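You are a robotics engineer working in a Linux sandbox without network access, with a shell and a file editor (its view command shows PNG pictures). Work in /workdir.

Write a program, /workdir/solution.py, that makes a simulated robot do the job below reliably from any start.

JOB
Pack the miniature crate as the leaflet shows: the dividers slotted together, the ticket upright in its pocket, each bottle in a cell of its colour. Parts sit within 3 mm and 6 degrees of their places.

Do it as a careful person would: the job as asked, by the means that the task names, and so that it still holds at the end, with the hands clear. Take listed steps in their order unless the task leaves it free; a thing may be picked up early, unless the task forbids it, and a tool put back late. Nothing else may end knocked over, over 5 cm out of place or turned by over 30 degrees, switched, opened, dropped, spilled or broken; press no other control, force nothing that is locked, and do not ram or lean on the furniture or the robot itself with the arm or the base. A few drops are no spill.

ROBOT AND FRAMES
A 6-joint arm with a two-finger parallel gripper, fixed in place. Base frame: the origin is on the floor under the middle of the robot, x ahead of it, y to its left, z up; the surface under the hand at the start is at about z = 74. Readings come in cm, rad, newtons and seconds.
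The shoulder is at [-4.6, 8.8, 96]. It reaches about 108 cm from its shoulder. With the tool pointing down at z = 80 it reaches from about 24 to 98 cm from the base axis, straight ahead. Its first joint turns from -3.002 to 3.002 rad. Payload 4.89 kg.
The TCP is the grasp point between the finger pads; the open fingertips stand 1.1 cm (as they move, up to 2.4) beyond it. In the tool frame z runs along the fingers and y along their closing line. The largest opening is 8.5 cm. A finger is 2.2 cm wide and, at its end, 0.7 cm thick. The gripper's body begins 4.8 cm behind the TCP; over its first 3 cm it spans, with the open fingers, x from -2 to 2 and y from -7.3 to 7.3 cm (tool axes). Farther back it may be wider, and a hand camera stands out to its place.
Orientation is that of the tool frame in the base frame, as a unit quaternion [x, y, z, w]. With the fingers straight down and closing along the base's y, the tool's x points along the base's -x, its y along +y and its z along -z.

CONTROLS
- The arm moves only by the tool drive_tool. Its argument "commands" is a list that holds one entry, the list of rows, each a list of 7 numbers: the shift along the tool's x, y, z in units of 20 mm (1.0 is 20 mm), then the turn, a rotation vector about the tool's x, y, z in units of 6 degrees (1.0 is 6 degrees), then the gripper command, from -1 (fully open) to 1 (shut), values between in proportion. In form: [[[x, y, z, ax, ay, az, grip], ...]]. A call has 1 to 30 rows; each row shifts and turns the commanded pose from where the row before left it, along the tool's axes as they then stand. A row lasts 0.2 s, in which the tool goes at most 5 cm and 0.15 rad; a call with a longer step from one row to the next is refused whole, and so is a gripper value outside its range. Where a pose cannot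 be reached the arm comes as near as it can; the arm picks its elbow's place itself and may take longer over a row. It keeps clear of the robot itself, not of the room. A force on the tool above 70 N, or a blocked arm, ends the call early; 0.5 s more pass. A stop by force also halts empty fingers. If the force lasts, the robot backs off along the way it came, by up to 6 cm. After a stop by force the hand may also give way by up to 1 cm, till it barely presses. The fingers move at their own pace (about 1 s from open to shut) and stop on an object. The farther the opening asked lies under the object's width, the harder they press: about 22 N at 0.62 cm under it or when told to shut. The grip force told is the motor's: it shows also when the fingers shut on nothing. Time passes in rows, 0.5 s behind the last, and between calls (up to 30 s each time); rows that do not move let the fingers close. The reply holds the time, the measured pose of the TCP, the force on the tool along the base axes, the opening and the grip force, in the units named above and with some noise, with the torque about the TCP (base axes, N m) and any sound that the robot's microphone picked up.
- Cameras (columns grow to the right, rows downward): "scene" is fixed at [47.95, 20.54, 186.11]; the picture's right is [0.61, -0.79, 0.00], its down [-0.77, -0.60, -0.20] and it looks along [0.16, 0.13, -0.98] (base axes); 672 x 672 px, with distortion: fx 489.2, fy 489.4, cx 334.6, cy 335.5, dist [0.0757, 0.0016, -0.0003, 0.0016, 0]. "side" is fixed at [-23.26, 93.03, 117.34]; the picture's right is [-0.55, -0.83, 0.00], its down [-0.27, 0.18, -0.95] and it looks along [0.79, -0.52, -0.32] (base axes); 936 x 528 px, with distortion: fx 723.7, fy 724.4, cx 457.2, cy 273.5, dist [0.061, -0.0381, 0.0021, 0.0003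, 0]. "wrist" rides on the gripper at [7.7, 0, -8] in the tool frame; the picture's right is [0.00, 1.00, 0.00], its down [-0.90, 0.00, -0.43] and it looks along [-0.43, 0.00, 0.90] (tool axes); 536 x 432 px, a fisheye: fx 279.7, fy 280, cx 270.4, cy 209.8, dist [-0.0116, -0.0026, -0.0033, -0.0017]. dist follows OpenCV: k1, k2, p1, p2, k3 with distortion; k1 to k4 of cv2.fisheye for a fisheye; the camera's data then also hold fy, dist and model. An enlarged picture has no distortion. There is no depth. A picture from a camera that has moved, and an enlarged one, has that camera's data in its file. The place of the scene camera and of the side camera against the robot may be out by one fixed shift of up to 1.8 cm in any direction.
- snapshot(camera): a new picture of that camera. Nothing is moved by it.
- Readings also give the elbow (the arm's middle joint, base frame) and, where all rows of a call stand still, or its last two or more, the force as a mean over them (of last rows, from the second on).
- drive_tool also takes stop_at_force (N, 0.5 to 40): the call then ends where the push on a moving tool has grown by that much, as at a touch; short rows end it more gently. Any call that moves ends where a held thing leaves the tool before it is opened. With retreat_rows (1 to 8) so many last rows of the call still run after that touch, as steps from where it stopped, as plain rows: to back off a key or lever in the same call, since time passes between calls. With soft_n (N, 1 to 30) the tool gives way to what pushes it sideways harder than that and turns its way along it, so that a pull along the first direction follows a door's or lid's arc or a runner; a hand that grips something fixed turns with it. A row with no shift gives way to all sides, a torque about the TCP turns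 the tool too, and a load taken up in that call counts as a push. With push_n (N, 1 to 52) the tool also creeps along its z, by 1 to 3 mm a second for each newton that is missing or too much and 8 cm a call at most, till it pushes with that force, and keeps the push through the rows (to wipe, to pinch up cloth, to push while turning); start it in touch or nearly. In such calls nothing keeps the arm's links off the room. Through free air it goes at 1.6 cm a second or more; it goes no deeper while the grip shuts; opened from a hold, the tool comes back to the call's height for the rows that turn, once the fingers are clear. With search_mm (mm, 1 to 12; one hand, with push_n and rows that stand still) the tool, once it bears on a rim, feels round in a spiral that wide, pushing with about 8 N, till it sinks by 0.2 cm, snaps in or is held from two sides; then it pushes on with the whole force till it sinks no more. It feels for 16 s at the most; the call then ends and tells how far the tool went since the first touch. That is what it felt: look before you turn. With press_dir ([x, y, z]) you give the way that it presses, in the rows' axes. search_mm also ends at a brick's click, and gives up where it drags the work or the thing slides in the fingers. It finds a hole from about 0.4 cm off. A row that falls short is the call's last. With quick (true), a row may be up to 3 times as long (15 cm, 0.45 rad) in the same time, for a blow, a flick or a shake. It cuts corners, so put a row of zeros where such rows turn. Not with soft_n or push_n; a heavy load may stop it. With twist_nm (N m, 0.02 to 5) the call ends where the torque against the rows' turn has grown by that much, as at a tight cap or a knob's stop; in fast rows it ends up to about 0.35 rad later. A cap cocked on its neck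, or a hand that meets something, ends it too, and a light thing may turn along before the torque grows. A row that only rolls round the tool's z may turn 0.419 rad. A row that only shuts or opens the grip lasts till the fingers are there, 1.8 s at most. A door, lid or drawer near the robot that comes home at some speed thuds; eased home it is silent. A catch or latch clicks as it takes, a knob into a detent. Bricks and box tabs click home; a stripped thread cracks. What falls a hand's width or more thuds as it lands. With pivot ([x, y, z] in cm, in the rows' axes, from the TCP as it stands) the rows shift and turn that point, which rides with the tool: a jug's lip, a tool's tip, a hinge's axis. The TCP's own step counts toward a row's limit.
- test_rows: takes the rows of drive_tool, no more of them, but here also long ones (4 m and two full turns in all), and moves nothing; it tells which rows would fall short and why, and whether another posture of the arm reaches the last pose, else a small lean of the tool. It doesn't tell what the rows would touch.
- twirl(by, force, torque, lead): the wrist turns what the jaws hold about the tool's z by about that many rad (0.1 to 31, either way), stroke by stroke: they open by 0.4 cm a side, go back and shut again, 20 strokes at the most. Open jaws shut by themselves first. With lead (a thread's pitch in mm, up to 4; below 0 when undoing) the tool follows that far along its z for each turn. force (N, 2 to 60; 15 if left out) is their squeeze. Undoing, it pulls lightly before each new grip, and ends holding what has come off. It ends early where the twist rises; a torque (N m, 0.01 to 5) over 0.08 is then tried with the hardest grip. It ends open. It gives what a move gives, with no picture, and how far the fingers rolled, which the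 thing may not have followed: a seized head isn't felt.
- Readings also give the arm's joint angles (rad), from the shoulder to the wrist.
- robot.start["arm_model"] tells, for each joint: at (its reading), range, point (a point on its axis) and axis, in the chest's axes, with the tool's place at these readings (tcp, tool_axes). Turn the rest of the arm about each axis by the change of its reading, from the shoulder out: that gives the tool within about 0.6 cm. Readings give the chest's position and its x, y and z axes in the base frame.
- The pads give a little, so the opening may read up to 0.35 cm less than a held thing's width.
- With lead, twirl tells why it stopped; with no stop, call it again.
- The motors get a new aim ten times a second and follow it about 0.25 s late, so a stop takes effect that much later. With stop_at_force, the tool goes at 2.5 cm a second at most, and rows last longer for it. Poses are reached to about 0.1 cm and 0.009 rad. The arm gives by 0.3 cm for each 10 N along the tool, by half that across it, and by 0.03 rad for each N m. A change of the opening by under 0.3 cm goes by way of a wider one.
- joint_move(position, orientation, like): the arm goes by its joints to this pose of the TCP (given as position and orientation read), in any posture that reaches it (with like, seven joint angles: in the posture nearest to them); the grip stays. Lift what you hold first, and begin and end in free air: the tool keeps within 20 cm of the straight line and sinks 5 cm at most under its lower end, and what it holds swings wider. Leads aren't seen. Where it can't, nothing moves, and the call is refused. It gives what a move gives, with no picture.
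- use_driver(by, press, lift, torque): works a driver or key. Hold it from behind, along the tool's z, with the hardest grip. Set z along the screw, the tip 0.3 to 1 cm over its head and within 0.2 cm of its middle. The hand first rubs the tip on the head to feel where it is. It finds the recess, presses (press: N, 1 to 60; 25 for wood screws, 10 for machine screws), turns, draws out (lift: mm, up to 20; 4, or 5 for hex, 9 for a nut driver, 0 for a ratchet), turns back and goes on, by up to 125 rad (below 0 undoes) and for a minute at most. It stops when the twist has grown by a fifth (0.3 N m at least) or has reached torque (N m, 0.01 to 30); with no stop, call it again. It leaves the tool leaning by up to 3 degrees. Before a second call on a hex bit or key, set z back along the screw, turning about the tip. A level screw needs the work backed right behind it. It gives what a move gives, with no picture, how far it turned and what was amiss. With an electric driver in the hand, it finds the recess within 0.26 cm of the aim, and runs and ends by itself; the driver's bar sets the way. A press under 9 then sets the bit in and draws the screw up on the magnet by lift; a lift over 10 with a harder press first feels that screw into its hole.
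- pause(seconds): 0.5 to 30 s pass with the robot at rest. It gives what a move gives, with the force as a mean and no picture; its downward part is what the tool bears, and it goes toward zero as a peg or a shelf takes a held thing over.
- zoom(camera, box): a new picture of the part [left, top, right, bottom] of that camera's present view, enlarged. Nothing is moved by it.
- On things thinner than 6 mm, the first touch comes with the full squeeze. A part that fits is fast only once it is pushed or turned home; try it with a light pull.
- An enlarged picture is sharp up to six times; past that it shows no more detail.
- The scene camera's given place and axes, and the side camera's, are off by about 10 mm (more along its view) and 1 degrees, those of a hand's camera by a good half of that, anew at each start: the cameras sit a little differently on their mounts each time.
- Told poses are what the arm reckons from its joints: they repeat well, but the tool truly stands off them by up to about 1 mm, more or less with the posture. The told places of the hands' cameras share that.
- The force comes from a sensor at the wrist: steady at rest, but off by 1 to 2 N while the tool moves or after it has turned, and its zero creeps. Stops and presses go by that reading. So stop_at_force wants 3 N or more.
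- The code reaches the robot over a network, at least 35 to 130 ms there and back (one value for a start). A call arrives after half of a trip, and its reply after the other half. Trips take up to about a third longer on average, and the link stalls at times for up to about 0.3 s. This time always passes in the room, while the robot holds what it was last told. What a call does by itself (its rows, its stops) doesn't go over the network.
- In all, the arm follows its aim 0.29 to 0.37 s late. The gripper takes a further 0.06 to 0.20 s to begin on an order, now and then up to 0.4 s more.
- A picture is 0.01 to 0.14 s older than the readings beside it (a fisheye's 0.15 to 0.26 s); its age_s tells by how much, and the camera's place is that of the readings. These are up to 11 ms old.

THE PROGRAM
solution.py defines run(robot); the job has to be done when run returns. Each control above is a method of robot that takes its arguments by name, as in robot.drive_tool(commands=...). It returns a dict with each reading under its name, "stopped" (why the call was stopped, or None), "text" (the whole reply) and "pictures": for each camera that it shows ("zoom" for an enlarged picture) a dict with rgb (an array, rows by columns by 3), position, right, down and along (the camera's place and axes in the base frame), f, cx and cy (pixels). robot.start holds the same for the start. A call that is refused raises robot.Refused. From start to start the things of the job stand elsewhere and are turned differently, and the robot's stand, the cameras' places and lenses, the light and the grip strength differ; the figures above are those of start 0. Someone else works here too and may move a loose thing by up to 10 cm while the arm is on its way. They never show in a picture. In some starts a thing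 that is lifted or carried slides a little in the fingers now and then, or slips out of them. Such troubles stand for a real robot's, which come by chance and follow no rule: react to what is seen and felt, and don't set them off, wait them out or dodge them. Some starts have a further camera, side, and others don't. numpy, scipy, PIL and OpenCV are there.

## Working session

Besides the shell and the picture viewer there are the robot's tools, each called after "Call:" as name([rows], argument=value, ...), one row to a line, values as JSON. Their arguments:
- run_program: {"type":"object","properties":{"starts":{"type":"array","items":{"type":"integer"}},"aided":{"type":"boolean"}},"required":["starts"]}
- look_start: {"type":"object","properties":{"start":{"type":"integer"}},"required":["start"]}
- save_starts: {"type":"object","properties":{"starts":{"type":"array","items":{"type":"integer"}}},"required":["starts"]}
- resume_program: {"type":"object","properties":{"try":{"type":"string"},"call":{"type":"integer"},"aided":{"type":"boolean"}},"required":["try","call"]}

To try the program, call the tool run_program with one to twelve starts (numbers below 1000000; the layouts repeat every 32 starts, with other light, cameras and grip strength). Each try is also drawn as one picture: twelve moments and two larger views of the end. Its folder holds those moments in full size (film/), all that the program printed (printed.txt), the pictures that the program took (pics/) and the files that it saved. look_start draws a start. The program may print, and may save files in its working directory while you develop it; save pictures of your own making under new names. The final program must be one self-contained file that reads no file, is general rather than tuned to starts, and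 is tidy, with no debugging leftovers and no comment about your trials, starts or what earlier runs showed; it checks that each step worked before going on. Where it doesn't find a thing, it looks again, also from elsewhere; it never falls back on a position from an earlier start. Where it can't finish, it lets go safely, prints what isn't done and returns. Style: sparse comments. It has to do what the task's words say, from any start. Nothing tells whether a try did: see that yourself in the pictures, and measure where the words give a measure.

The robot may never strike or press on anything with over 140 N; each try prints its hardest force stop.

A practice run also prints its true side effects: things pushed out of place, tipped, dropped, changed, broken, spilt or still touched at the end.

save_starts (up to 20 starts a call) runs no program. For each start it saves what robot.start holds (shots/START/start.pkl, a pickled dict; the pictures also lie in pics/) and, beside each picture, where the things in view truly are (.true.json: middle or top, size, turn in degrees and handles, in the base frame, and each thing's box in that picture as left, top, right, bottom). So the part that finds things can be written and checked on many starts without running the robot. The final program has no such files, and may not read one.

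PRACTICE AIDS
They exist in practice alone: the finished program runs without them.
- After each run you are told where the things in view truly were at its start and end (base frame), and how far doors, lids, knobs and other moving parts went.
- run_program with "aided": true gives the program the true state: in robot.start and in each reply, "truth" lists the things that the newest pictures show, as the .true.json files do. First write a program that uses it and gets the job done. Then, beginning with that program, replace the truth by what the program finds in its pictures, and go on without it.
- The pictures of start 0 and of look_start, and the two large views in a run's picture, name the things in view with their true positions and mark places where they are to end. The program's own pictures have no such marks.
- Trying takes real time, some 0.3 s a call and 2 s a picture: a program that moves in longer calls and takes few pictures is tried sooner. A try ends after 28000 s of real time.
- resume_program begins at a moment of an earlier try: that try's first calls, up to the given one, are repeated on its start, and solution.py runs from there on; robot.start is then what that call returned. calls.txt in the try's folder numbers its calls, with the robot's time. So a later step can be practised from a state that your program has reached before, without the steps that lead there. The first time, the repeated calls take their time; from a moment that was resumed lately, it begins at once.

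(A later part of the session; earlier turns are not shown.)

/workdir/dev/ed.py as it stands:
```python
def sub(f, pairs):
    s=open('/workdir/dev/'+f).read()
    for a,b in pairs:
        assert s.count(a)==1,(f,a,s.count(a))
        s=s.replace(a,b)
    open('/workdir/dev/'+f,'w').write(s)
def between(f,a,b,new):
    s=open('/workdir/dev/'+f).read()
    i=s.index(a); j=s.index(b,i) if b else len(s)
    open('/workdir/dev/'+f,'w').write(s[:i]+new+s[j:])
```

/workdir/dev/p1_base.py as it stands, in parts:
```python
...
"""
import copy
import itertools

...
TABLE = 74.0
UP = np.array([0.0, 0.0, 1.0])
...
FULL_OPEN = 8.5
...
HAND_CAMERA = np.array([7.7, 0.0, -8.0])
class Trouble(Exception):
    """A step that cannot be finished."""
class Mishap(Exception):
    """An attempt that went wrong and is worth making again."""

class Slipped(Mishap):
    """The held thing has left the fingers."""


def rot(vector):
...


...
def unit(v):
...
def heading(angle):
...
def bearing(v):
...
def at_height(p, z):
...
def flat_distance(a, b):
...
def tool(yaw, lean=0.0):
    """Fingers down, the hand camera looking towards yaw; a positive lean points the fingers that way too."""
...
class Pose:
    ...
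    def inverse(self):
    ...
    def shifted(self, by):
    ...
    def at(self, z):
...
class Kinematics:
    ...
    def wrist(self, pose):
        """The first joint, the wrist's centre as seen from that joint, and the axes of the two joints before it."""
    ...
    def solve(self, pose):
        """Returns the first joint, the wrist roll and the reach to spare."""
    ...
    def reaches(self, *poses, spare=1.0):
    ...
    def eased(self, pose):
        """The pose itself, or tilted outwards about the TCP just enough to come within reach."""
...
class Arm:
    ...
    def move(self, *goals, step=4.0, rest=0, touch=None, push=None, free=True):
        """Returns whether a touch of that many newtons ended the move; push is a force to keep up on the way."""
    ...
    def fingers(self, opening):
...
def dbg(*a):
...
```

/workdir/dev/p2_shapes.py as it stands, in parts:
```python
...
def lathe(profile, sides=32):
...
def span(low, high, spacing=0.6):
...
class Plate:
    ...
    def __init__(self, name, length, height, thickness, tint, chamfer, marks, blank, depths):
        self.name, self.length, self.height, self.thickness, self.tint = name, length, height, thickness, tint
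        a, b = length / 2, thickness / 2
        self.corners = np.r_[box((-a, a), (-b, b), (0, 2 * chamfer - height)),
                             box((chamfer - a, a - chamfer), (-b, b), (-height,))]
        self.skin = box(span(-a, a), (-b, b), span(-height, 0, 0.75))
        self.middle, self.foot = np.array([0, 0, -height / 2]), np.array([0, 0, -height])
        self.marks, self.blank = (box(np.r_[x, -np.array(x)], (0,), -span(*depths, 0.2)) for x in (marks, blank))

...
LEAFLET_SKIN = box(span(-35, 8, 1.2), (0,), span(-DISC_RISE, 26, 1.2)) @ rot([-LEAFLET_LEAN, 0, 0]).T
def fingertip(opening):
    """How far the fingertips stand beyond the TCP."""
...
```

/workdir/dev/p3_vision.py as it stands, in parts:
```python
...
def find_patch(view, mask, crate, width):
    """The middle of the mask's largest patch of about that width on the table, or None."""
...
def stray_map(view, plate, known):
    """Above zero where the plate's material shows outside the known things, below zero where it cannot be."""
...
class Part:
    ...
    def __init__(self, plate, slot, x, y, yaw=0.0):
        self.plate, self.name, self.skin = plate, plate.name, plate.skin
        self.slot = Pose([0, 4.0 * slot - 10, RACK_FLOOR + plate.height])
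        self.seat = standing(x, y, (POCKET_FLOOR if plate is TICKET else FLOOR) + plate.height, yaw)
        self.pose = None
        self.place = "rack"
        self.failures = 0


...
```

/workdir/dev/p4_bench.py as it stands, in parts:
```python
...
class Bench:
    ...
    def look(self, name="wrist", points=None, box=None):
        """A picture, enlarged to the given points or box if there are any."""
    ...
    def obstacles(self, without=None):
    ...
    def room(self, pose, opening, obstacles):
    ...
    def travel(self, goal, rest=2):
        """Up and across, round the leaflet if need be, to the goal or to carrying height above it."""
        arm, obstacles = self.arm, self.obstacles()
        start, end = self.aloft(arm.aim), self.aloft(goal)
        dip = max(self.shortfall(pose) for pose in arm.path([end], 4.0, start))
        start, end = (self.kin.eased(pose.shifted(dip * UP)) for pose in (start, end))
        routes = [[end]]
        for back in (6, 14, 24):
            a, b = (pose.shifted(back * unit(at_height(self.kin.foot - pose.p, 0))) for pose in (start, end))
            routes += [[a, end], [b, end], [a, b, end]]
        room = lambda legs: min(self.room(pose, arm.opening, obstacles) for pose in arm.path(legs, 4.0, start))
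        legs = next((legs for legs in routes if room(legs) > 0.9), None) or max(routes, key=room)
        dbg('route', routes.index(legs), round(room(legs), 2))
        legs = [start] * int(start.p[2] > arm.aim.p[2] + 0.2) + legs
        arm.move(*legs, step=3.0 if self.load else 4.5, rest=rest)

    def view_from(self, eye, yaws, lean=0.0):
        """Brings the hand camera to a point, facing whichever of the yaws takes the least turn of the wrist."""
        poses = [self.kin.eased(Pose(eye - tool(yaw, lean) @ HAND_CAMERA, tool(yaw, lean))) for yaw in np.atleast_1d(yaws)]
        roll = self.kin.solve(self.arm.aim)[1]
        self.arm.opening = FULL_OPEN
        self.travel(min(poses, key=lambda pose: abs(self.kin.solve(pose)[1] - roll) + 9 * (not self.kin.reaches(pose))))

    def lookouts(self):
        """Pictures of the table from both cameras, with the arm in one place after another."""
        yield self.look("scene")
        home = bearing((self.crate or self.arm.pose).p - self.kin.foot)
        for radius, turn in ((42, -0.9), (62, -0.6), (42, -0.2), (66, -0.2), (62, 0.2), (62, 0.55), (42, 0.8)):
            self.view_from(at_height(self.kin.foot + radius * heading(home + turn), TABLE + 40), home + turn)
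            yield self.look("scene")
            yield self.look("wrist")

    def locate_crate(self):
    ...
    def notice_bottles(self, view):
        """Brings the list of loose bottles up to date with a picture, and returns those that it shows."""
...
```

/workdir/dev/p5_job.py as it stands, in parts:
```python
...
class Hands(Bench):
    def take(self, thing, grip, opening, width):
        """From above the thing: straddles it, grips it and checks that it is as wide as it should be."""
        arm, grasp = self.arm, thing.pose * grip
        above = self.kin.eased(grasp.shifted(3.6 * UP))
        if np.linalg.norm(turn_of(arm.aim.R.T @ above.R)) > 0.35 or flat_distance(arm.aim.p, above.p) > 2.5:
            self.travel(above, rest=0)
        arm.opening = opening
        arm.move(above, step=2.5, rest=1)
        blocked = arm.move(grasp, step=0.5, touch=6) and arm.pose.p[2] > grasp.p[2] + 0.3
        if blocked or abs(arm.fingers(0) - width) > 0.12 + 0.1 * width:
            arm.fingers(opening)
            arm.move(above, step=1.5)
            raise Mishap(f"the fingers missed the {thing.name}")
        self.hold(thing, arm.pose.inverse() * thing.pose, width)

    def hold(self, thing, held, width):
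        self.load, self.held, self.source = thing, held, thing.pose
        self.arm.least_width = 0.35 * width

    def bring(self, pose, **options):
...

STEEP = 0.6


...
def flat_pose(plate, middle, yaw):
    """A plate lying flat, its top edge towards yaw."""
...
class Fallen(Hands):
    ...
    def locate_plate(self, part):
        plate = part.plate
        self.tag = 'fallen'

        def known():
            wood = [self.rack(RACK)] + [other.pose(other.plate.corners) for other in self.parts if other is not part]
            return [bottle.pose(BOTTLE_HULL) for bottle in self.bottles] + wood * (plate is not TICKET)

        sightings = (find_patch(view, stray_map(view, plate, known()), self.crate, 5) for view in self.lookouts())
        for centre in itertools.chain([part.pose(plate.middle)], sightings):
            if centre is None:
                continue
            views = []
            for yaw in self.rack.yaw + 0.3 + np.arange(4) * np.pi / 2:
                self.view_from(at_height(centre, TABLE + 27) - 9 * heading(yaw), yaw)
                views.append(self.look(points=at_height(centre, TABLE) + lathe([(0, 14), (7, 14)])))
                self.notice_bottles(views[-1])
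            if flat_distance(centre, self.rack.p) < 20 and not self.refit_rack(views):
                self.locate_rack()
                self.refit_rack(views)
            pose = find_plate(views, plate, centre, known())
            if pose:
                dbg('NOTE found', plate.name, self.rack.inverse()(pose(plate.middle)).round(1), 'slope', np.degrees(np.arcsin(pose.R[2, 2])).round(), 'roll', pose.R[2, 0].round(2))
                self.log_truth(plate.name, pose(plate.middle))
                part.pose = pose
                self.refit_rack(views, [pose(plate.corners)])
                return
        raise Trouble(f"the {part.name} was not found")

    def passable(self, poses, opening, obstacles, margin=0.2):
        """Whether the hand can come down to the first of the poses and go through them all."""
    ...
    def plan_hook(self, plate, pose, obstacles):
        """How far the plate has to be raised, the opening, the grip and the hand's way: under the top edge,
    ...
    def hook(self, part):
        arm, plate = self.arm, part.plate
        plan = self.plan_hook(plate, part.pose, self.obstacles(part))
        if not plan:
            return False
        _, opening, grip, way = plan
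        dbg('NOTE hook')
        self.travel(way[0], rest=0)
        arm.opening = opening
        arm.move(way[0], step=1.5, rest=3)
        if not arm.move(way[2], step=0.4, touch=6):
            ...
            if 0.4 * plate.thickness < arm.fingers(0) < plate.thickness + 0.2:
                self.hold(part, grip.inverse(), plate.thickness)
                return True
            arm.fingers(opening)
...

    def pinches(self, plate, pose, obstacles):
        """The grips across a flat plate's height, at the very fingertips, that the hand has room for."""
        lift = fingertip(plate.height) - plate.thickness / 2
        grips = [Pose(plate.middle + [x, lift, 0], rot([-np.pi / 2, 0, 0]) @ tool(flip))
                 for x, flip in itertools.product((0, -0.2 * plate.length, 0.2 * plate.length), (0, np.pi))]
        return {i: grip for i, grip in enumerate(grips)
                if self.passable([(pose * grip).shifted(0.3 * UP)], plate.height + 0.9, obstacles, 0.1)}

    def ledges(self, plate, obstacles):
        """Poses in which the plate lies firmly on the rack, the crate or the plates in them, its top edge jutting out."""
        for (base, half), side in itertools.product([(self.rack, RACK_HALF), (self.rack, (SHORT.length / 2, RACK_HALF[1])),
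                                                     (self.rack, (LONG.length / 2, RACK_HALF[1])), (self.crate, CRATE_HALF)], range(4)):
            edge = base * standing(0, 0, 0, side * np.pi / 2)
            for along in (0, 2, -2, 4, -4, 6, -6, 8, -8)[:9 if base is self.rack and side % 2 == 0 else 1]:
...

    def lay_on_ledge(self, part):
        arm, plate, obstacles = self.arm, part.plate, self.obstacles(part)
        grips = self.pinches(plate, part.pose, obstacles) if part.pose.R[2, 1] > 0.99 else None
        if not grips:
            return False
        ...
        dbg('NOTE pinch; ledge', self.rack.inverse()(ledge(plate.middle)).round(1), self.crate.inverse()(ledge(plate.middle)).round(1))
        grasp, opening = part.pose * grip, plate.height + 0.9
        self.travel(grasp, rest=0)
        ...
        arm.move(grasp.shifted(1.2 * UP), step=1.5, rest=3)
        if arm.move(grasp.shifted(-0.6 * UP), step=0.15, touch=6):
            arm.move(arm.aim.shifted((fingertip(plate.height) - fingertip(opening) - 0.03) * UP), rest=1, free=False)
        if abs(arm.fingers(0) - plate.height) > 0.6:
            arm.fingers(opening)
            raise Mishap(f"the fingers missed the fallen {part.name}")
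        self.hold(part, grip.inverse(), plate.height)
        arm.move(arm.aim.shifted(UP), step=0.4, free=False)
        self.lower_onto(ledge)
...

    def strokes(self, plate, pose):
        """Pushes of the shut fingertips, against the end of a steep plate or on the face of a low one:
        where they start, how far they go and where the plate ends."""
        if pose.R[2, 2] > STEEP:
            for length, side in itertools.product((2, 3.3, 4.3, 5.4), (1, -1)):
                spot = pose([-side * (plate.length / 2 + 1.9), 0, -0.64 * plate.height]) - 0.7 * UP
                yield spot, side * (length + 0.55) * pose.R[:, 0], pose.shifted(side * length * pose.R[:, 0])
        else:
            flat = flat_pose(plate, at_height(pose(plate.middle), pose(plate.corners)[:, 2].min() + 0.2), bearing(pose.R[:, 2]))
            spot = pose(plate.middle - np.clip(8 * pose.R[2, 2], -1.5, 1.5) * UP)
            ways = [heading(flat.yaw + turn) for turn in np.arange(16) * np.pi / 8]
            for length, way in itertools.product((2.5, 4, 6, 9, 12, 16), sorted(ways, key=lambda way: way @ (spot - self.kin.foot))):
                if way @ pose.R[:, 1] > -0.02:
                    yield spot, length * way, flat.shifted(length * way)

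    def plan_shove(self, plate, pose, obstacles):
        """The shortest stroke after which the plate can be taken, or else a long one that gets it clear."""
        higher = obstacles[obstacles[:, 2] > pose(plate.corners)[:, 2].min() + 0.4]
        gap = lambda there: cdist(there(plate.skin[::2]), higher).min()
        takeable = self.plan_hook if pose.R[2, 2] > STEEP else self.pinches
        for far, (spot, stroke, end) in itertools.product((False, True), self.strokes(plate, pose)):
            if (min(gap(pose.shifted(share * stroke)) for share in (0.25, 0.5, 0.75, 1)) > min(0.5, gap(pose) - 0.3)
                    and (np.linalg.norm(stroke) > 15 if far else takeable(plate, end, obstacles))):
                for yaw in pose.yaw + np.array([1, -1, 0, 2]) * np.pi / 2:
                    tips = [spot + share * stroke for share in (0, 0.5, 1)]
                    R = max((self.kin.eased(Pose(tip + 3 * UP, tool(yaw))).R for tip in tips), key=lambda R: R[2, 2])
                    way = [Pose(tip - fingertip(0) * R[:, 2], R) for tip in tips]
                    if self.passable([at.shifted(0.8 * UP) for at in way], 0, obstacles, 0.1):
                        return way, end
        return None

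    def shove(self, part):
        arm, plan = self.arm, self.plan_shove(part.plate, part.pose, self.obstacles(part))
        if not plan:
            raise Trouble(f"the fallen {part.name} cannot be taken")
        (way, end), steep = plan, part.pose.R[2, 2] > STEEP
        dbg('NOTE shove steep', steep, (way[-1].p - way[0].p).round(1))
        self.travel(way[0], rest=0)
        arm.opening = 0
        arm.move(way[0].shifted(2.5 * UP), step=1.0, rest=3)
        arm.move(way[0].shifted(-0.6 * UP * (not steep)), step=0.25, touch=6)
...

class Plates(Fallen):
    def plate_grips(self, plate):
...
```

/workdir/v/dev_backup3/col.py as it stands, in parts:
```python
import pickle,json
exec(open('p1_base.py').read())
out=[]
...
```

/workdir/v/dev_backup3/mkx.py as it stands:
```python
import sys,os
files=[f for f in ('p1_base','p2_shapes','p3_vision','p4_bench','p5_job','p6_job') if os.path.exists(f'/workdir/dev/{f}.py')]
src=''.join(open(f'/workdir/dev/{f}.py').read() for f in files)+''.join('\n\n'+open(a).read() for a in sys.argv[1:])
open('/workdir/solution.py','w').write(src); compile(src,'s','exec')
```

```bash
cd /workdir/dev; cp -r /workdir/dev /workdir/v/dev_backup4 2>/dev/null; python3 - <<'E'
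from ed import *
sub('p4_bench.py',[
("""        dbg('route', routes.index(legs), round(room(legs), 2))
""","""        dbg('route', routes.index(legs), round(room(legs), 2))
        if room(legs) < min(0.2, self.room(start, arm.opening, obstacles) - 0.2) or not self.kin.reaches(end, spare=0):
            raise Blocked("there is no free way for the hand")
"""),
("""        poses = [self.kin.eased(Pose(eye - tool(yaw, lean) @ HAND_CAMERA, tool(yaw, lean))) for yaw in np.atleast_1d(yaws)]
        roll = self.kin.solve(self.arm.aim)[1]
        self.arm.opening = FULL_OPEN
        self.travel(min(poses, key=lambda pose: abs(self.kin.solve(pose)[1] - roll) + 9 * (not self.kin.reaches(pose))))
""","""        poses = [self.kin.eased(Pose(eye - tool(yaw, lean) @ HAND_CAMERA, tool(yaw, lean))) for yaw in np.atleast_1d(yaws)]
        roll = self.kin.solve(self.arm.aim)[1]
        self.arm.opening = FULL_OPEN
        for pose in sorted(poses, key=lambda pose: abs(self.kin.solve(pose)[1] - roll)):
            with contextlib.suppress(Blocked):
                self.travel(pose)
                return True
        return False
"""),
('''        """Brings the hand camera to a point, facing whichever of the yaws takes the least turn of the wrist."""''',
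 '''        """Brings the hand camera to a point, facing the yaw that takes the least turn; tells whether it got there."""'''),
("""            self.view_from(at_height(self.kin.foot + radius * heading(home + turn), TABLE + 40), home + turn)
            yield self.look("scene")
            yield self.look("wrist")
""","""            if self.view_from(at_height(self.kin.foot + radius * heading(home + turn), TABLE + 40), home + turn):
                yield self.look("scene")
                yield self.look("wrist")
"""),
])
sub('p1_base.py',[("import copy\n","import contextlib\nimport copy\n"),
('''class Slipped(Mishap):''','''class Blocked(Mishap):
    """A place that the hand cannot get to."""


class Slipped(Mishap):''')])
sub('p2_shapes.py',[
("        self.middle, self.foot =","        self.narrow = min(length, height)\n        self.middle, self.foot ="),
])
sub('p3_vision.py',[("""        self.place = "rack"
        self.failures = 0
""","""        self.place = "rack"
""")])
sub('p5_job.py',[
("""        sightings = (find_patch(view, stray_map(view, plate, known()), self.crate, 5) for view in self.lookouts())
        for centre in itertools.chain([part.pose(plate.middle)], sightings):
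            if centre is None:
                continue
            views = []
            for yaw in self.rack.yaw + 0.3 + np.arange(4) * np.pi / 2:
                self.view_from(at_height(centre, TABLE + 27) - 9 * heading(yaw), yaw)
                views.append(self.look(points=at_height(centre, TABLE) + lathe([(0, 14), (7, 14)])))
                self.notice_bottles(views[-1])
            if flat_distance""","""        sightings = (find_patch(view, stray_map(view, plate, known() + [self.leaflet(LEAFLET_SKIN)]), self.crate, 5)
                     for view in self.lookouts())
        for attempt, centre in enumerate(itertools.chain([part.pose(plate.middle)], sightings)):
            views = []
            for yaw in self.rack.yaw + 0.3 + 0.6 * attempt + np.arange(4 * (centre is not None)) * np.pi / 2:
                if self.view_from(at_height(centre, TABLE + 26) - 13.5 * heading(yaw), yaw, 0.1):
                    views.append(self.look(points=at_height(centre, TABLE) + lathe([(0, 14), (7, 14)])))
                    self.notice_bottles(views[-1])
            if len(views) < 2:
                continue
            if flat_distance"""),
])
between('p5_job.py','    def pinches(self','    def ledges(self','''    def pinches(self, plate, pose, obstacles):
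        """The grips across a low plate's narrow way, at the very fingertips, that the hand has room for."""
        crosswise = plate.length < plate.height
        if pose.R[2, 1] < (0.7 if crosswise else FLAT):
            return {}
        along = np.array([0, 0, 1.0] if crosswise else [0.2 * plate.length, 0, 0])
        middle = plate.middle + [0, fingertip(plate.narrow) - plate.thickness / 2, 0]
        grips = [Pose(middle + side * along, rot([-np.pi / 2, 0, 0]) @ tool(flip + crosswise * np.pi / 2))
                 for side, flip in itertools.product((0, 1, -1), (0, np.pi))]
        return {i: grip for i, grip in enumerate(grips)
                if self.passable([(pose * grip).shifted(0.3 * UP)], plate.narrow + 0.9, obstacles, 0.1)}

''')
sub('p5_job.py',[
("STEEP = 0.6\n","STEEP, FLAT = 0.6, 0.99\n"),
("        grips = self.pinches(plate, part.pose, obstacles) if part.pose.R[2, 1] > 0.99 else None\n","        grips = self.pinches(plate, part.pose, obstacles)\n"),
("grasp, opening = part.pose * grip, plate.height + 0.9","grasp, opening = part.pose * grip, plate.narrow + 0.9"),
("""        if arm.move(grasp.shifted(-0.6 * UP), step=0.15, touch=6):
            arm.move(arm.aim.shifted((fingertip(plate.height) - fingertip(opening) - 0.03) * UP), rest=1, free=False)
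        if abs(arm.fingers(0) - plate.height) > 0.6:
            arm.fingers(opening)
            raise Mishap(f"the fingers missed the fallen {part.name}")
        self.hold(part, grip.inverse(), plate.height)
""","""        if arm.move(grasp.shifted(-0.6 * UP), step=0.15, touch=6):
            arm.move(arm.aim.shifted((fingertip(plate.narrow) - fingertip(opening) - 0.06) * UP), rest=1, free=False)
        if arm.fingers(plate.narrow - 0.7) < plate.narrow - 0.35:
            arm.fingers(opening)
            raise Mishap(f"the fingers missed the fallen {part.name}")
        self.hold(part, arm.pose.inverse() * part.pose, plate.narrow - 0.45)
"""),
("""            raise Mishap(f"the fingers missed the {thing.name}")
        self.hold(thing, arm.pose.inverse() * thing.pose, width)

    def hold(self, thing, held, width):
        self.load, self.held, self.source = thing, held, thing.pose
        self.arm.least_width = 0.35 * width
""","""            raise Mishap(f"the fingers missed the {thing.name}")
        self.hold(thing, arm.pose.inverse() * thing.pose, 0.35 * width)

    def hold(self, thing, held, least_width):
        self.load, self.held, self.source = thing, held, thing.pose
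        self.arm.least_width = least_width
"""),
("""                self.hold(part, grip.inverse(), plate.thickness)
                return True""","""                self.hold(part, grip.inverse(), 0.35 * plate.thickness)
                return True"""),
("""        self.hold(part, grip.inverse(), plate.thickness)
        return seat""","""        self.hold(part, grip.inverse(), 0.35 * plate.thickness)
        return seat"""),
])
between('p5_job.py','    def strokes(self','class Plates(','''    def strokes(self, plate, pose):
        """Pushes of the shut fingertips, against the end of a leaning plate or on the face of a flat one:
        where they start, how far they go and where the plate ends."""
        lowest = pose(plate.corners)[:, 2].min()
        if pose.R[2, 1] < FLAT:
            for length, side in itertools.product((2, 3.3, 4.3, 5.4, 16), (1, -1)):
                way = side * unit(at_height(pose.R[:, 0], 0))
                spot = pose(plate.middle - 0.14 * plate.height * np.sign(pose.R[2, 2]) * UP) - (plate.length / 2 + 1.9) * way
                yield at_height(spot, max(lowest + 0.3, spot[2] - 0.7)), (length + 0.55) * way, pose.shifted(length * way)
        ways = [heading(pose.yaw + turn) for turn in np.arange(16) * np.pi / 8] if pose.R[2, 1] > 0.96 else []
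        flat = flat_pose(plate, at_height(pose(plate.middle), lowest + 0.2), bearing(pose.R[:, 2]))
        for length, way in itertools.product((2.5, 4, 6, 9, 12, 16), sorted(ways, key=lambda way: way @ (pose.p - self.kin.foot))):
            if way @ pose.R[:, 1] > -0.02:
                yield pose(plate.middle), length * way, flat.shifted(length * way)

    def plan_shove(self, plate, pose, obstacles):
        """The shortest stroke after which the plate can be taken, or else a long one that gets it clear."""
        higher = obstacles[obstacles[:, 2] > pose(plate.corners)[:, 2].min() + 0.4]
        gap = lambda there: cdist(there(plate.skin[::2]), higher).min()
        takeable = lambda end: self.plan_hook(plate, end, obstacles) if end.R[2, 2] > STEEP else self.pinches(plate, end, obstacles)
        for far, (spot, stroke, end) in itertools.product((False, True), self.strokes(plate, pose)):
            length = np.linalg.norm(stroke)
            if (length > 15) == far and (far or takeable(end)):
                shares = span(0, 1, 2.0 / length)
                if min(gap(pose.shifted(share * stroke)) for share in shares) < min(0.5, gap(pose) - 0.3):
                    continue
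                for yaw in pose.yaw + np.array([1, -1, 0, 2]) * np.pi / 2:
                    tips = [spot + share * stroke for share in shares]
                    R = min((self.kin.eased(Pose(tip + 3 * UP, tool(yaw))).R for tip in tips), key=lambda R: -R[2, 2])
                    way = [Pose(tip - fingertip(0) * R[:, 2], R) for tip in tips]
                    if self.passable([at.shifted(0.8 * UP) for at in way], 0, obstacles, 0.1):
                        return way, end
        return None

    def shove(self, part):
        arm, plan = self.arm, self.plan_shove(part.plate, part.pose, self.obstacles(part))
        if not plan:
            raise Trouble(f"the fallen {part.name} cannot be taken")
        way, end = plan
        on_face = flat_distance(way[0]([0, 0, fingertip(0)]), part.pose(part.plate.middle)) < 1
        dbg('NOTE shove on_face', on_face, (way[-1].p - way[0].p).round(1))
        self.travel(way[0], rest=0)
        arm.opening = 0
        arm.move(way[0].shifted(2.5 * UP), step=1.0, rest=3)
        if arm.move(way[0].shifted(-0.6 * UP * on_face), step=0.25, touch=6) and not on_face:
            arm.move(arm.aim.shifted(0.15 * UP), rest=1)
        arm.move(arm.aim.shifted(way[-1].p - way[0].p), step=0.4, rest=2, **({"push": 4} if on_face else {"touch": 8}))
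        arm.move(self.kin.eased(arm.aim.shifted(4 * UP)), step=1.0)
        part.pose = end


''')
E
grep -n "key=lambda R" p5_job.py; cat t11.py | head -60
```

```text
238:                    R = min((self.kin.eased(Pose(tip + 3 * UP, tool(yaw))).R for tip in tips), key=lambda R: -R[2, 2])
from offline import *
for s in sorted(RUNS) if len(sys.argv)<2 else map(int,sys.argv[1:]):
    for case in ('flat+','lean','table'):
        row=[]; t0=time.time()
        for k in range(2):
            job=job_at(s,k); part=job.parts[k]; pose=fallen(job,part,case); obs=job.obstacles(part); out=''
            for _ in range(4):
                if job.plan_hook(part.plate,pose,obs): out+='H%d'%LAST[-1][1]; break
                grips=job.pinches(part.plate,pose,obs) if pose.R[2,1]>0.99 else None
                if grips:
                    good=[l for l in job.ledges(part.plate,obs) if grips.keys()&job.pinches(part.plate,l,obs).keys() and job.plan_hook(part.plate,l,obs)]
                    out+='P%d'%len(good)+('' if good else '!!'); break
                p=job.plan_shove(part.plate,pose,obs)
                if not p: out+='!!'; break
                out+='S%.0f'%np.linalg.norm(p[0][-1].p-p[0][0].p); pose=p[1]
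            row.append(out)
        print(s,case.ljust(6),' '.join(r.ljust(8) for r in row),round(time.time()-t0))
```

```bash
cd /workdir/dev; python3 - <<'E'
from ed import *
sub('p5_job.py',[("R = min((self.kin.eased(Pose(tip + 3 * UP, tool(yaw))).R for tip in tips), key=lambda R: -R[2, 2])","R = max((self.kin.eased(Pose(tip + 3 * UP, tool(yaw))).R for tip in tips), key=lambda R: R[2, 2])")])
E
python3 mkx.py x_common.py x_drop.py
```

```text
(no output)
```

Call:
run_program(starts=[1,3,9,13], aided=true)

```text
start 1: the program ran to its end; ended at 137 s after 74 calls; force stops 0; side effects: none; picture: runs/020_start1/film.png
truly, at the start (base frame, cm): long divider middle [35.0, 82.0, 77.6], turned -29.0 degrees; long divider middle [36.9, 85.5, 77.6], turned -29.0 degrees; short divider middle [29.2, 71.5, 77.6], turned -29.0 degrees; short divider middle [31.2, 75.0, 77.6], turned -29.0 degrees; short divider middle [33.1, 78.5, 77.6], turned -29.0 degrees; batch ticket middle [27.3, 68.1, 77.9], turned -29.0 degrees; round red miniature middle [61.2, 24.6, 78.9], turned 166.0 degrees; round blue miniature middle [50.9, 39.4, 78.9], turned -111.0 degrees; round white miniature middle [66.1, 31.7, 78.9], turned 102.0 degrees; round red miniature middle [56.0, 66.4, 78.9], turned -135.0 degrees; round blue miniature middle [44.0, 32.7, 78.9], turned 155.0 degrees; round white miniature middle [78.5, 54.6, 78.9], turned 159.0 degrees; round red miniature middle [59.0, 60.2, 78.9], turned -30.0 degrees; round blue miniature middle [84.2, 29.5, 78.9], turned 155.0 degrees; round white miniature middle [73.9, 17.9, 78.9], turned 148.0 degrees; round red miniature middle [76.5, 45.5, 78.9], turned -158.0 degrees
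truly, at the end (base frame, cm): long divider middle [35.1, 82.1, 77.6], turned -29.0 degrees; long divider middle [45.6, 57.0, 77.4], turned -45.0 degrees; short divider middle [29.3, 71.6, 77.6], turned -29.0 degrees; short divider middle [31.2, 75.1, 77.6], turned -29.0 degrees; short divider middle [33.1, 78.6, 77.6], turned -29.0 degrees; batch ticket middle [27.3, 68.1, 77.9], turned -29.0 degrees; round red miniature middle [61.2, 24.6, 78.9], turned 166.0 degrees; round blue miniature middle [50.9, 39.4, 78.9], turned -111.0 degrees; round white miniature middle [66.1, 31.7, 78.9], turned 102.0 degrees; round red miniature middle [56.0, 66.4, 78.9], turned -135.0 degrees; round blue miniature middle [44.0, 32.7, 78.9], turned 155.0 degrees; round white miniature middle [78.5, 54.6, 78.9], turned 159.0 degrees; round red miniature middle [59.0, 60.2, 78.9], turned -30.0 degrees; round blue miniature middle [84.2, 29.5, 78.9], turned 155.0 degrees; round white miniature middle [73.9, 17.9, 78.9], turned 148.0 degrees; round red miniature middle [76.5, 45.5, 78.9], turned -158.0 degrees
dropped long divider call 31
RECOVERED

start 3: the program ran to its end; ended at 626 s after 329 calls; force stops 0; side effects: none; picture: runs/020_start3/film.png
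truly, at the start (base frame, cm): long divider middle [31.4, 73.6, 77.6], turned -16.0 degrees; long divider middle [32.5, 77.4, 77.6], turned -16.0 degrees; short divider middle [28.1, 62.0, 77.6], turned -16.0 degrees; short divider middle [29.2, 65.9, 77.6], turned -16.0 degrees; short divider middle [30.3, 69.7, 77.6], turned -16.0 degrees; batch ticket middle [27.1, 58.3, 77.9], turned -16.0 degrees; round red miniature middle [75.2, 52.8, 78.9], turned -24.0 degrees; round blue miniature middle [69.7, 61.6, 78.9], turned -65.0 degrees; round white miniature middle [89.7, 34.7, 78.9], turned 139.0 degrees; round red miniature middle [39.3, 45.2, 78.9], turned -92.0 degrees; round blue miniature middle [94.0, 40.2, 78.9], turned 21.0 degrees; round white miniature middle [65.3, 37.8, 78.9], turned 61.0 degrees; round red miniature middle [54.6, 33.8, 78.9], turned -74.0 degrees; round blue miniature middle [85.0, 31.5, 78.9], turned -123.0 degrees; round white miniature middle [82.8, 50.2, 78.9], turned -103.0 degrees; round red miniature middle [72.7, 40.2, 78.9], turned -2.0 degrees
truly, at the end (base frame, cm): long divider middle [53.4, 50.4, 77.4], turned -45.0 degrees; long divider middle [56.3, 53.3, 77.4], turned -45.0 degrees; short divider middle [51.9, 54.8, 77.4], turned 45.0 degrees; short divider middle [57.8, 49.0, 77.4], turned 45.0 degrees; short divider middle [54.9, 51.9, 77.4], turned 45.0 degrees; batch ticket middle [32.1, 50.2, 74.1], turned 6.0 degrees; round red miniature middle [75.2, 52.8, 78.9], turned -24.0 degrees; round blue miniature middle [69.7, 61.6, 78.9], turned -65.0 degrees; round white miniature middle [89.7, 34.7, 78.9], turned 139.0 degrees; round red miniature middle [39.3, 45.2, 78.9], turned -92.0 degrees; round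 blue miniature middle [94.0, 40.2, 78.9], turned 21.0 degrees; round white miniature middle [65.3, 37.8, 78.9], turned 61.0 degrees; round red miniature middle [54.6, 33.8, 78.9], turned -74.0 degrees; round blue miniature middle [85.0, 31.5, 78.9], turned -123.0 degrees; round white miniature middle [82.8, 50.2, 78.9], turned -103.0 degrees; round red miniature middle [72.7, 40.2, 78.9], turned -2.0 degrees
dropped ticket call 193
Trying again: it slipped out of the fingers.
Trying again: the ticket does not enter.
Trying again: the ticket does not enter.
Trying again: the ticket does not enter.
Trying again: the ticket does not enter.
Trying again: the ticket does not enter.
Trying again: the ticket does not enter.
Trying again: the ticket does not enter.
Trying again: the ticket does not enter.
Trying again: it slipped out of the fingers.
Traceback (most recent call last):
  File "solution.py", line 1823, in run
    job.insist(job.fit_plate, part)
    ~~~~~~~~~~^^^^^^^^^^^^^^^^^^^^^
  File "solution.py", line 1741, in insist
    raise Trouble("too many attempts went wrong")
<run_path>.Trouble: too many attempts went wrong

start 9: the program ran to its end; ended at 646 s after 345 calls; force stops 0; side effects: mc ticket is still touched; picture: runs/020_start9/film.png
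truly, at the start (base frame, cm): long divider middle [27.0, 69.6, 77.6], turned -25.0 degrees; long divider middle [28.7, 73.3, 77.6], turned -25.0 degrees; short divider middle [21.9, 58.8, 77.6], turned -25.0 degrees; short divider middle [23.6, 62.4, 77.6], turned -25.0 degrees; short divider middle [25.3, 66.0, 77.6], turned -25.0 degrees; batch ticket middle [20.3, 55.3, 77.9], turned -25.0 degrees; round red miniature middle [84.6, 26.5, 78.9], turned 122.0 degrees; round blue miniature middle [63.5, 62.6, 78.9], turned 91.0 degrees; round white miniature middle [58.7, 57.6, 78.9], turned 100.0 degrees; round red miniature middle [36.5, 46.4, 78.9], turned 61.0 degrees; round blue miniature middle [68.8, 38.7, 78.9], turned 144.0 degrees; round white miniature middle [61.7, 18.1, 78.9], turned 109.0 degrees; round red miniature middle [45.0, 30.2, 78.9], turned 79.0 degrees; round blue miniature middle [73.0, 33.4, 78.9], turned 164.0 degrees; round white miniature middle [55.1, 63.9, 78.9], turned 113.0 degrees; round red miniature middle [75.0, 45.5, 78.9], turned 147.0 degrees
truly, at the end (base frame, cm): long divider middle [46.3, 50.6, 77.4], turned -45.0 degrees; long divider middle [49.2, 53.5, 77.4], turned -45.0 degrees; short divider middle [44.9, 54.9, 77.4], turned 45.0 degrees; short divider middle [50.7, 49.1, 77.4], turned -135.0 degrees; short divider middle [47.8, 52.0, 77.4], turned -135.0 degrees; batch ticket middle [43.2, 47.4, 82.7], turned 134.0 degrees; round red miniature middle [84.6, 26.5, 78.9], turned 122.0 degrees; round blue miniature middle [63.5, 62.6, 78.9], turned 91.0 degrees; round white miniature middle [58.7, 57.6, 78.9], turned 100.0 degrees; round red miniature middle [36.5, 46.4, 78.9], turned 61.0 degrees; round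 blue miniature middle [68.8, 38.7, 78.9], turned 144.0 degrees; round white miniature middle [61.7, 18.1, 78.9], turned 109.0 degrees; round red miniature middle [45.0, 30.2, 78.9], turned 79.0 degrees; round blue miniature middle [73.0, 33.4, 78.9], turned 164.0 degrees; round white miniature middle [55.1, 63.9, 78.9], turned 113.0 degrees; round red miniature middle [75.0, 45.5, 78.9], turned 147.0 degrees
dropped ticket call 192
Trying again: the ticket does not enter.
Trying again: the ticket does not enter.
Trying again: the ticket does not enter.
Trying again: the ticket does not enter.
Trying again: the ticket does not enter.
Trying again: the ticket does not enter.
Trying again: the ticket does not enter.
Trying again: the ticket does not enter.
Trying again: the ticket does not enter.
Trying again: the ticket does not enter.
Traceback (most recent call last):
  File "solution.py", line 1823, in run
    job.insist(job.fit_plate, part)
    ~~~~~~~~~~^^^^^^^^^^^^^^^^^^^^^
  File "solution.py", line 1741, in insist
    raise Trouble("too many attempts went wrong")
<run_path>.Trouble: too many attempts went wrong

start 13: the program ran to its end; ended at 58 s after 35 calls; force stops 0; side effects: none; picture: runs/020_start13/film.png
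truly, at the start (base frame, cm): long divider middle [43.0, 76.8, 77.6], turned -55.0 degrees; long divider middle [46.3, 79.1, 77.6], turned -55.0 degrees; short divider middle [33.1, 70.0, 77.6], turned -55.0 degrees; short divider middle [36.4, 72.3, 77.6], turned -55.0 degrees; short divider middle [39.7, 74.6, 77.6], turned -55.0 degrees; batch ticket middle [29.9, 67.8, 77.9], turned -55.0 degrees; round red miniature middle [63.6, 26.4, 78.9], turned -47.0 degrees; round blue miniature middle [63.8, 61.4, 78.9], turned -23.0 degrees; round white miniature middle [63.9, 39.4, 78.9], turned -12.0 degrees; round red miniature middle [33.3, 38.3, 78.9], turned -21.0 degrees; round blue miniature middle [54.5, 65.0, 78.9], turned 135.0 degrees; round white miniature middle [92.0, 25.7, 78.9], turned -165.0 degrees; round red miniature middle [40.2, 41.3, 78.9], turned 164.0 degrees; round blue miniature middle [73.7, 10.7, 78.9], turned -135.0 degrees; round white miniature middle [74.6, 42.2, 78.9], turned 9.0 degrees; round red miniature middle [43.8, 24.9, 78.9], turned 159.0 degrees
truly, at the end (base frame, cm): long divider middle [43.0, 76.8, 77.6], turned -55.0 degrees; long divider middle [48.3, 80.5, 76.0], turned -47.0 degrees; short divider middle [33.1, 70.0, 77.6], turned -55.0 degrees; short divider middle [36.4, 72.3, 77.6], turned -55.0 degrees; short divider middle [39.7, 74.6, 77.6], turned -55.0 degrees; batch ticket middle [29.9, 67.8, 77.9], turned -55.0 degrees; round red miniature middle [63.6, 26.4, 78.9], turned -47.0 degrees; round blue miniature middle [63.8, 61.4, 78.9], turned -23.0 degrees; round white miniature middle [63.9, 39.4, 78.9], turned -12.0 degrees; round red miniature middle [33.3, 38.3, 78.9], turned -21.0 degrees;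 round blue miniature middle [54.5, 65.0, 78.9], turned 135.0 degrees; round white miniature middle [92.0, 25.7, 78.9], turned -165.0 degrees; round red miniature middle [40.2, 41.3, 78.9], turned 164.0 degrees; round blue miniature middle [73.7, 10.7, 78.9], turned -135.0 degrees; round white miniature middle [74.6, 42.2, 78.9], turned 9.0 degrees; round red miniature middle [43.8, 24.9, 78.9], turned 159.0 degrees
dropped long divider call 29
                          ~~~~~~~~~~~~~~~^^^^^^
  File "solution.py", line 1454, in pick_plate
    self.shove(part)
    ~~~~~~~~~~^^^^^^
  File "solution.py", line 1384, in shove
    raise Trouble(f"the fallen {part.name} cannot be taken")
<run_path>.Trouble: the fallen long divider cannot be taken
```

```bash
cd /workdir/runs; grep -n "" 020_start9/log.txt | sed -n '/NOTE found/,$p' | grep -v "route\|bottles seen\|rack refit\|hook plan" | cut -c1-190 | grep -v "w 8.[45]" | head -75
```

```text
381:NOTE found ticket [ -2.9 -14.4   1.3] slope -20.0 roll 0.03
382:    truth batch ticket [15.7, 52.4, 75.3] off [-0.03  0.04 -0.01] yaw -20.0 tilt 110
407:NOTE pinch; ledge [33.4 -3.7  6.5] [ 7.4 -0.   6.5]
410:move [15.45 51.77 78.25] miss [ 0.01 -0.08  0.  ] [ 0.     0.001 -0.003] F [ -1.9   1.2  -0.4 -16.  -22.  -13. ] w 6.53 0.1 t 337.3   
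411:move [15.45 51.77 76.45] miss [-0.    0.02  0.09] [ 0.     0.001 -0.003] F [-0.6  0.2  0.4 -7.  -6.  -4. ] w 6.53 0.1 t 340.6  6 
412:fingers 4.8999999999999995 -> 5.61 20.4 F [-0.3  0.1  0.2  1.  -6.  -3. ] t 342.5   HELD batch ticket [-0.14 -0.03  1.29] tilt 110 z [74.0, 76.6]
413:move [15.45 51.77 77.45] miss [-0.01  0.05  0.06] [0.004 0.001 0.005] F [-0.2  0.4 -0.7 -3.  -4.  -3. ] w 5.61 20.3 t 343.7    HELD batch ticket [-0.21  0.    1.26] tilt 110 z [75.0, 77.
415:move [53.3  46.51 88.4 ] miss [-0.04 -0.03 -0.05] [-0.006 -0.004  0.002] F [ 1.1 -0.4  0.1  2.  13.   0. ] w 5.61 21.2 t 348.8    HELD batch ticket [-0.2   0.03  1.25] tilt 89 z [86.9, 8
416:move [53.3  46.51 84.81] miss [-0.06 -0.04  0.01] [0.002 0.004 0.002] F [ 1.1 -0.8  0.3  9.  12.   3. ] w 5.61 20.8 t 350.4    HELD batch ticket [-0.13 -0.06  1.32] tilt 89 z [83.3, 83.7
417:move [53.3  46.51 80.61] miss [0.01 0.02 1.21] [-0.001 -0.001  0.002] F [ 0.6 -0.2  0.7  4.  13.   0. ] w 5.61 20.8 t 354.8 stopped in row 19: the force on the tool changed by as much as
418:fingers 6.5 -> 6.49 0.1 F [ 0.3 -0.1  0.2 -4.   1.   0. ] t 356.0  
419:move [53.29 46.5  85.82] miss [0.   0.01 0.01] [-0.001 -0.001  0.002] F [ 0.  -0.2 -0.8  4.   2.  -3. ] w 6.49 0.0 t 357.7   
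422:  pic 41 wrist fallen call 213
426:  pic 42 wrist fallen call 215
430:  pic 43 wrist fallen call 217
435:  pic 44 wrist fallen call 220
437:find_plate 26.0 [53.2, 46.68, 80.57, 0.78, -0.0, 1.61] [-0.02 -0.05  0.06 -0.03 -0.   -0.  ] 0.98 336
438:ways ['-0.00 -0.19', '0.00 0.89']
439:NOTE found ticket [33.5 -3.7  6.5] slope -0.0 roll -0.0
440:    truth batch ticket [53.2, 46.6, 80.5] off [-0.02 -0.02 -0.02] yaw 44.0 tilt 90
443:NOTE hook
446:move [57.24 42.5  83.65] miss [-0.02 -0.   -0.07] [ 0.001 -0.     0.   ] F [-2.4  1.7 -1.6  2.  -3.  -5. ] w 3.2 0.1 t 389.2   
447:move [55.25 44.54 81.44] miss [-0.01  0.01 -0.03] [ 0.001 -0.     0.   ] F [ 0.2 -0.3  0.1  1.   1.  -2. ] w 3.2 0.1 t 391.6  6 
448:move [54.61 45.2  84.65] miss [-0.01  0.02 -0.07] [ 0.002 -0.001  0.001] F [ 0.  -0.2 -0.6  6.   5.  -1. ] w 3.2 0.2 t 394.7  8 
449:fingers 0 -> 0.17 20.6 F [ 0.1 -0.3 -0.6  2.  -2.   0. ] t 396.1   HELD batch ticket [ 0.05 -0.05  3.63] tilt 52 z [80.2, 84.5]
450:move [54.61 45.2  91.09] miss [-0.01 -0.   -0.02] [ 0.002 -0.001  0.001] F [ 0.   0.5 -0.5 -1.   4.   4. ] w 0.17 20.4 t 398.2    HELD batch ticket [ 0.04 -0.05  3.63] tilt 52 z [86.7, 9
451:  pic 45 scene fallen call 227
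453:move [35.03 39.22 95.16] miss [-0.01 -0.01  0.02] [-0.006 -0.004  0.   ] F [ 2.4 -1.7  1.4 18.  30.   0. ] w 0.17 20.3 t 402.4    HELD batch ticket [ 0.01 -0.    3.68] tilt 0 z [88.2, 94
454:move [35.03 39.22 83.87] miss [ 0.   -0.01  0.01] [ 0.003 -0.003 -0.008] F [ 1.9 -1.7  1.7 16.  20.   1. ] w 0.17 20.0 t 405.1    HELD batch ticket [ 0.07 -0.03  3.68] tilt 0 z [76.9, 83
455:move [35.03 39.22 79.67] miss [0.02 0.04 1.3 ] [ 0.003 -0.003  0.001] F [ 0.  0.  1. -1.  0. -1.] w 0.17 20.1 t 409.2 stopped in row 18: the force on the tool changed by as much as was a
456:NOTE regrip 0.1
457:plan ticket [1.55 0.   0.27] lean 0.0 tilt [0. 0. 0.]
458:fingers 0.65 -> 0.61 0.1 F [-0.2  0.1  0.2  1.  -5.  -2. ] t 410.8  
459:move [33.94 40.32 80.87] miss [ 0.03  0.01 -0.09] [ 0.003 -0.003  0.001] F [ 0.1 -0.2 -0.5  8.   3.  -2. ] w 0.61 0.1 t 412.6   
460:fingers 0 -> 0.17 20.1 F [ 0.1 -0.4 -0.5  4.   2.  -2. ] t 413.9   HELD batch ticket [1.61 0.01 3.47] tilt 0 z [74.0, 80.6]
462:move [43.75 50.93 93.67] miss [-0.04 -0.05  0.03] [ 0.003 -0.003  0.001] F [-0.1 -0.  -0.6  2.   1.  -2. ] w 0.17 20.3 t 417.8    HELD batch ticket [ 1.55 -0.    3.49] tilt 0 z [86.9, 93
463:  pic 46 wrist ticket check call 235
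464:held ticket [-0.004  0.02  -0.005  0.003 -0.     0.011] 1.0
465:    truth batch ticket [44.8, 49.8, 90.2] off [0.02 0.03 0.08] yaw 135.0 tilt 0
466:crate refit [-0.119 -0.042  0.     0.     0.    -0.001] 0.9 133
467:move [42.1  48.51 89.42] miss [-0.04 -0.04  0.04] [ 0.001  0.009 -0.003] F [ 0.2  0.5 -0.3 -8.   4.  -1. ] w 0.17 20.3 t 419.9    HELD batch ticket [1.6  0.02 3.47] tilt 1 z [82.7, 89.3]
468:move [42.1  48.51 85.92] miss [0.01 0.06 0.25] [ 0.    -0.003 -0.003] F [-0.2 -0.7  0.3  9.  -6.  -1. ] w 0.17 20.3 t 423.6 stopped in row 15: the force on the tool changed by as much as
469:MISHAP the ticket does not enter call 237
470:move [42.1  48.51 93.67] miss [-0.03 -0.02  0.01] [ 0.001 -0.006 -0.003] F [-0.4 -0.4 -0.7  6.  -7.  -3. ] w 0.17 20.3 t 425.7    HELD batch ticket [ 1.59 -0.03  3.47] tilt 0 z [86.9, 93
471:  pic 47 scene ticket check call 239
473:move [27.59 46.71 93.67] miss [0.   0.05 0.03] [-0.002  0.002  0.004] F [-0.1 -0.5 -0.5  8.  -2.   0. ] w 0.17 20.0 t 427.9    HELD batch ticket [1.6  0.01 3.5 ] tilt 0 z [86.9, 93.6]
474:move [27.59 46.71 83.87] miss [ 0.04 -0.04 -0.03] [ 0.    -0.003  0.005] F [-0.1 -0.6  0.  11.  -3.   0. ] w 0.17 20.2 t 430.3    HELD batch ticket [ 1.52 -0.02  3.43] tilt 0 z [77.1, 83
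475:move [27.59 46.71 79.67] miss [0.03 0.04 1.11] [ 0.    -0.003 -0.005] F [-0.1 -0.2  0.   3.   0.   1. ] w 0.17 19.9 t 434.4 stopped in row 18: the force on the tool changed by as much as
476:NOTE regrip -0.09
477:plan ticket [1.55 0.   0.27] lean 0.0 tilt [0. 0. 0.]
478:fingers 0.65 -> 0.61 0.2 F [ 0.  -0.  -0.3 -4.  -5.   0. ] t 435.9  
479:move [27.56 46.68 80.87] miss [-0.03  0.09  0.01] [ 0.003 -0.003 -0.001] F [ 0.2  0.  -0.4 -2.   2.   0. ] w 0.61 0.0 t 437.2   
480:fingers 0 -> 0.17 19.9 F [ 0.1  0.  -0.4 -1.   4.  -1. ] t 438.4   HELD batch ticket [ 1.53 -0.02  3.58] tilt 0 z [74.0, 80.6]
482:move [43.63 50.99 93.67] miss [ 0.02 -0.03  0.01] [ 0.001  0.002 -0.   ] F [-0.1  0.  -0.4 -3.  -6.   0. ] w 0.17 20.1 t 442.5    HELD batch ticket [1.63 0.   3.58] tilt 0 z [86.8, 93.4]
483:  pic 48 wrist ticket check call 247
484:held ticket [-0.018  0.045  0.004  0.006 -0.     0.008] 1.0
485:    truth batch ticket [44.8, 49.8, 90.1] off [ 0.08 -0.   -0.02] yaw 135.0 tilt 0
486:crate refit [-0.009 -0.035  0.     0.     0.     0.   ] 0.93 136
487:move [42.07 48.52 89.42] miss [-0.01 -0.02  0.01] [-0.005  0.002  0.   ] F [ 0.3 -0.2 -0.4  2.   3.   1. ] w 0.17 20.3 t 444.6    HELD batch ticket [ 1.58 -0.04  3.53] tilt 0 z [82.6, 89
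488:move [42.07 48.52 85.92] miss [-0.   -0.02  0.36] [-0.005  0.002  0.   ] F [ -0.6   0.2   0.4  -1.  -10.   -1. ] w 0.17 20.2 t 448.4 stopped in row 15: the force on the tool changed by a
489:MISHAP the ticket does not enter call 249
490:move [42.07 48.52 93.67] miss [-0.03 -0.05 -0.05] [-0.     0.002 -0.002] F [-0.1  0.3 -1.3 -4.  -1.  -3. ] w 0.17 20.6 t 450.4    HELD batch ticket [ 1.57 -0.06  3.62] tilt 0 z [86.7, 93
491:  pic 49 scene ticket check call 251
493:move [27.59 46.73 93.67] miss [-0.02  0.02  0.02] [-0.     0.002 -0.002] F [ 0.  -0.2 -0.7  3.  -1.  -2. ] w 0.17 20.4 t 452.7    HELD batch ticket [1.6  0.02 3.59] tilt 0 z [86.8, 93.4]
494:move [27.59 46.73 83.87] miss [-0.    0.06  0.05] [-0.     0.002 -0.002] F [-0.6  0.2 -0.1 -3.  -9.  -1. ] w 0.17 19.7 t 455.1    HELD batch ticket [ 1.55 -0.01  3.62] tilt 0 z [77.0, 83
495:move [27.59 46.73 79.67] miss [-0.    0.05  1.22] [-0.     0.002 -0.002] F [-0.1  0.1  0.2 -2.  -4.   0. ] w 0.17 19.9 t 459.2 stopped in row 18: the force on the tool changed by as much
496:NOTE regrip 0.02
497:plan ticket [1.55 0.   0.27] lean 0.0 tilt [0. 0. 0.]
498:fingers 0.65 -> 0.61 0.1 F [ 0.1 -0.2 -0.   5.   4.  -1. ] t 460.8  
499:move [27.56 46.68 80.87] miss [0.03 0.03 0.03] [ 0.    -0.004 -0.003] F [ 0.   0.1 -0.4 -5.   2.   0. ] w 0.61 0.0 t 462.0   
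500:fingers 0 -> 0.17 20.8 F [ 0.2  0.1 -0.4 -3.  -2.  -1. ] t 463.3   HELD batch ticket [1.59 0.   3.58] tilt 0 z [74.0, 80.6]
502:move [43.6  50.97 93.67] miss [-0.04 -0.01 -0.04] [ 0.003  0.001 -0.003] F [-0.  -0.1 -0.5  2.  -3.   0. ] w 0.17 20.4 t 467.4    HELD batch ticket [ 1.55 -0.05  3.63] tilt 0 z [86.7, 93
503:  pic 50 wrist ticket check call 259
504:held ticket [-0.008  0.037  0.005  0.003 -0.     0.009] 1.0
505:    truth batch ticket [44.7, 49.9, 90.0] off [ 0.06  0.07 -0.07] yaw 135.0 tilt 0
```

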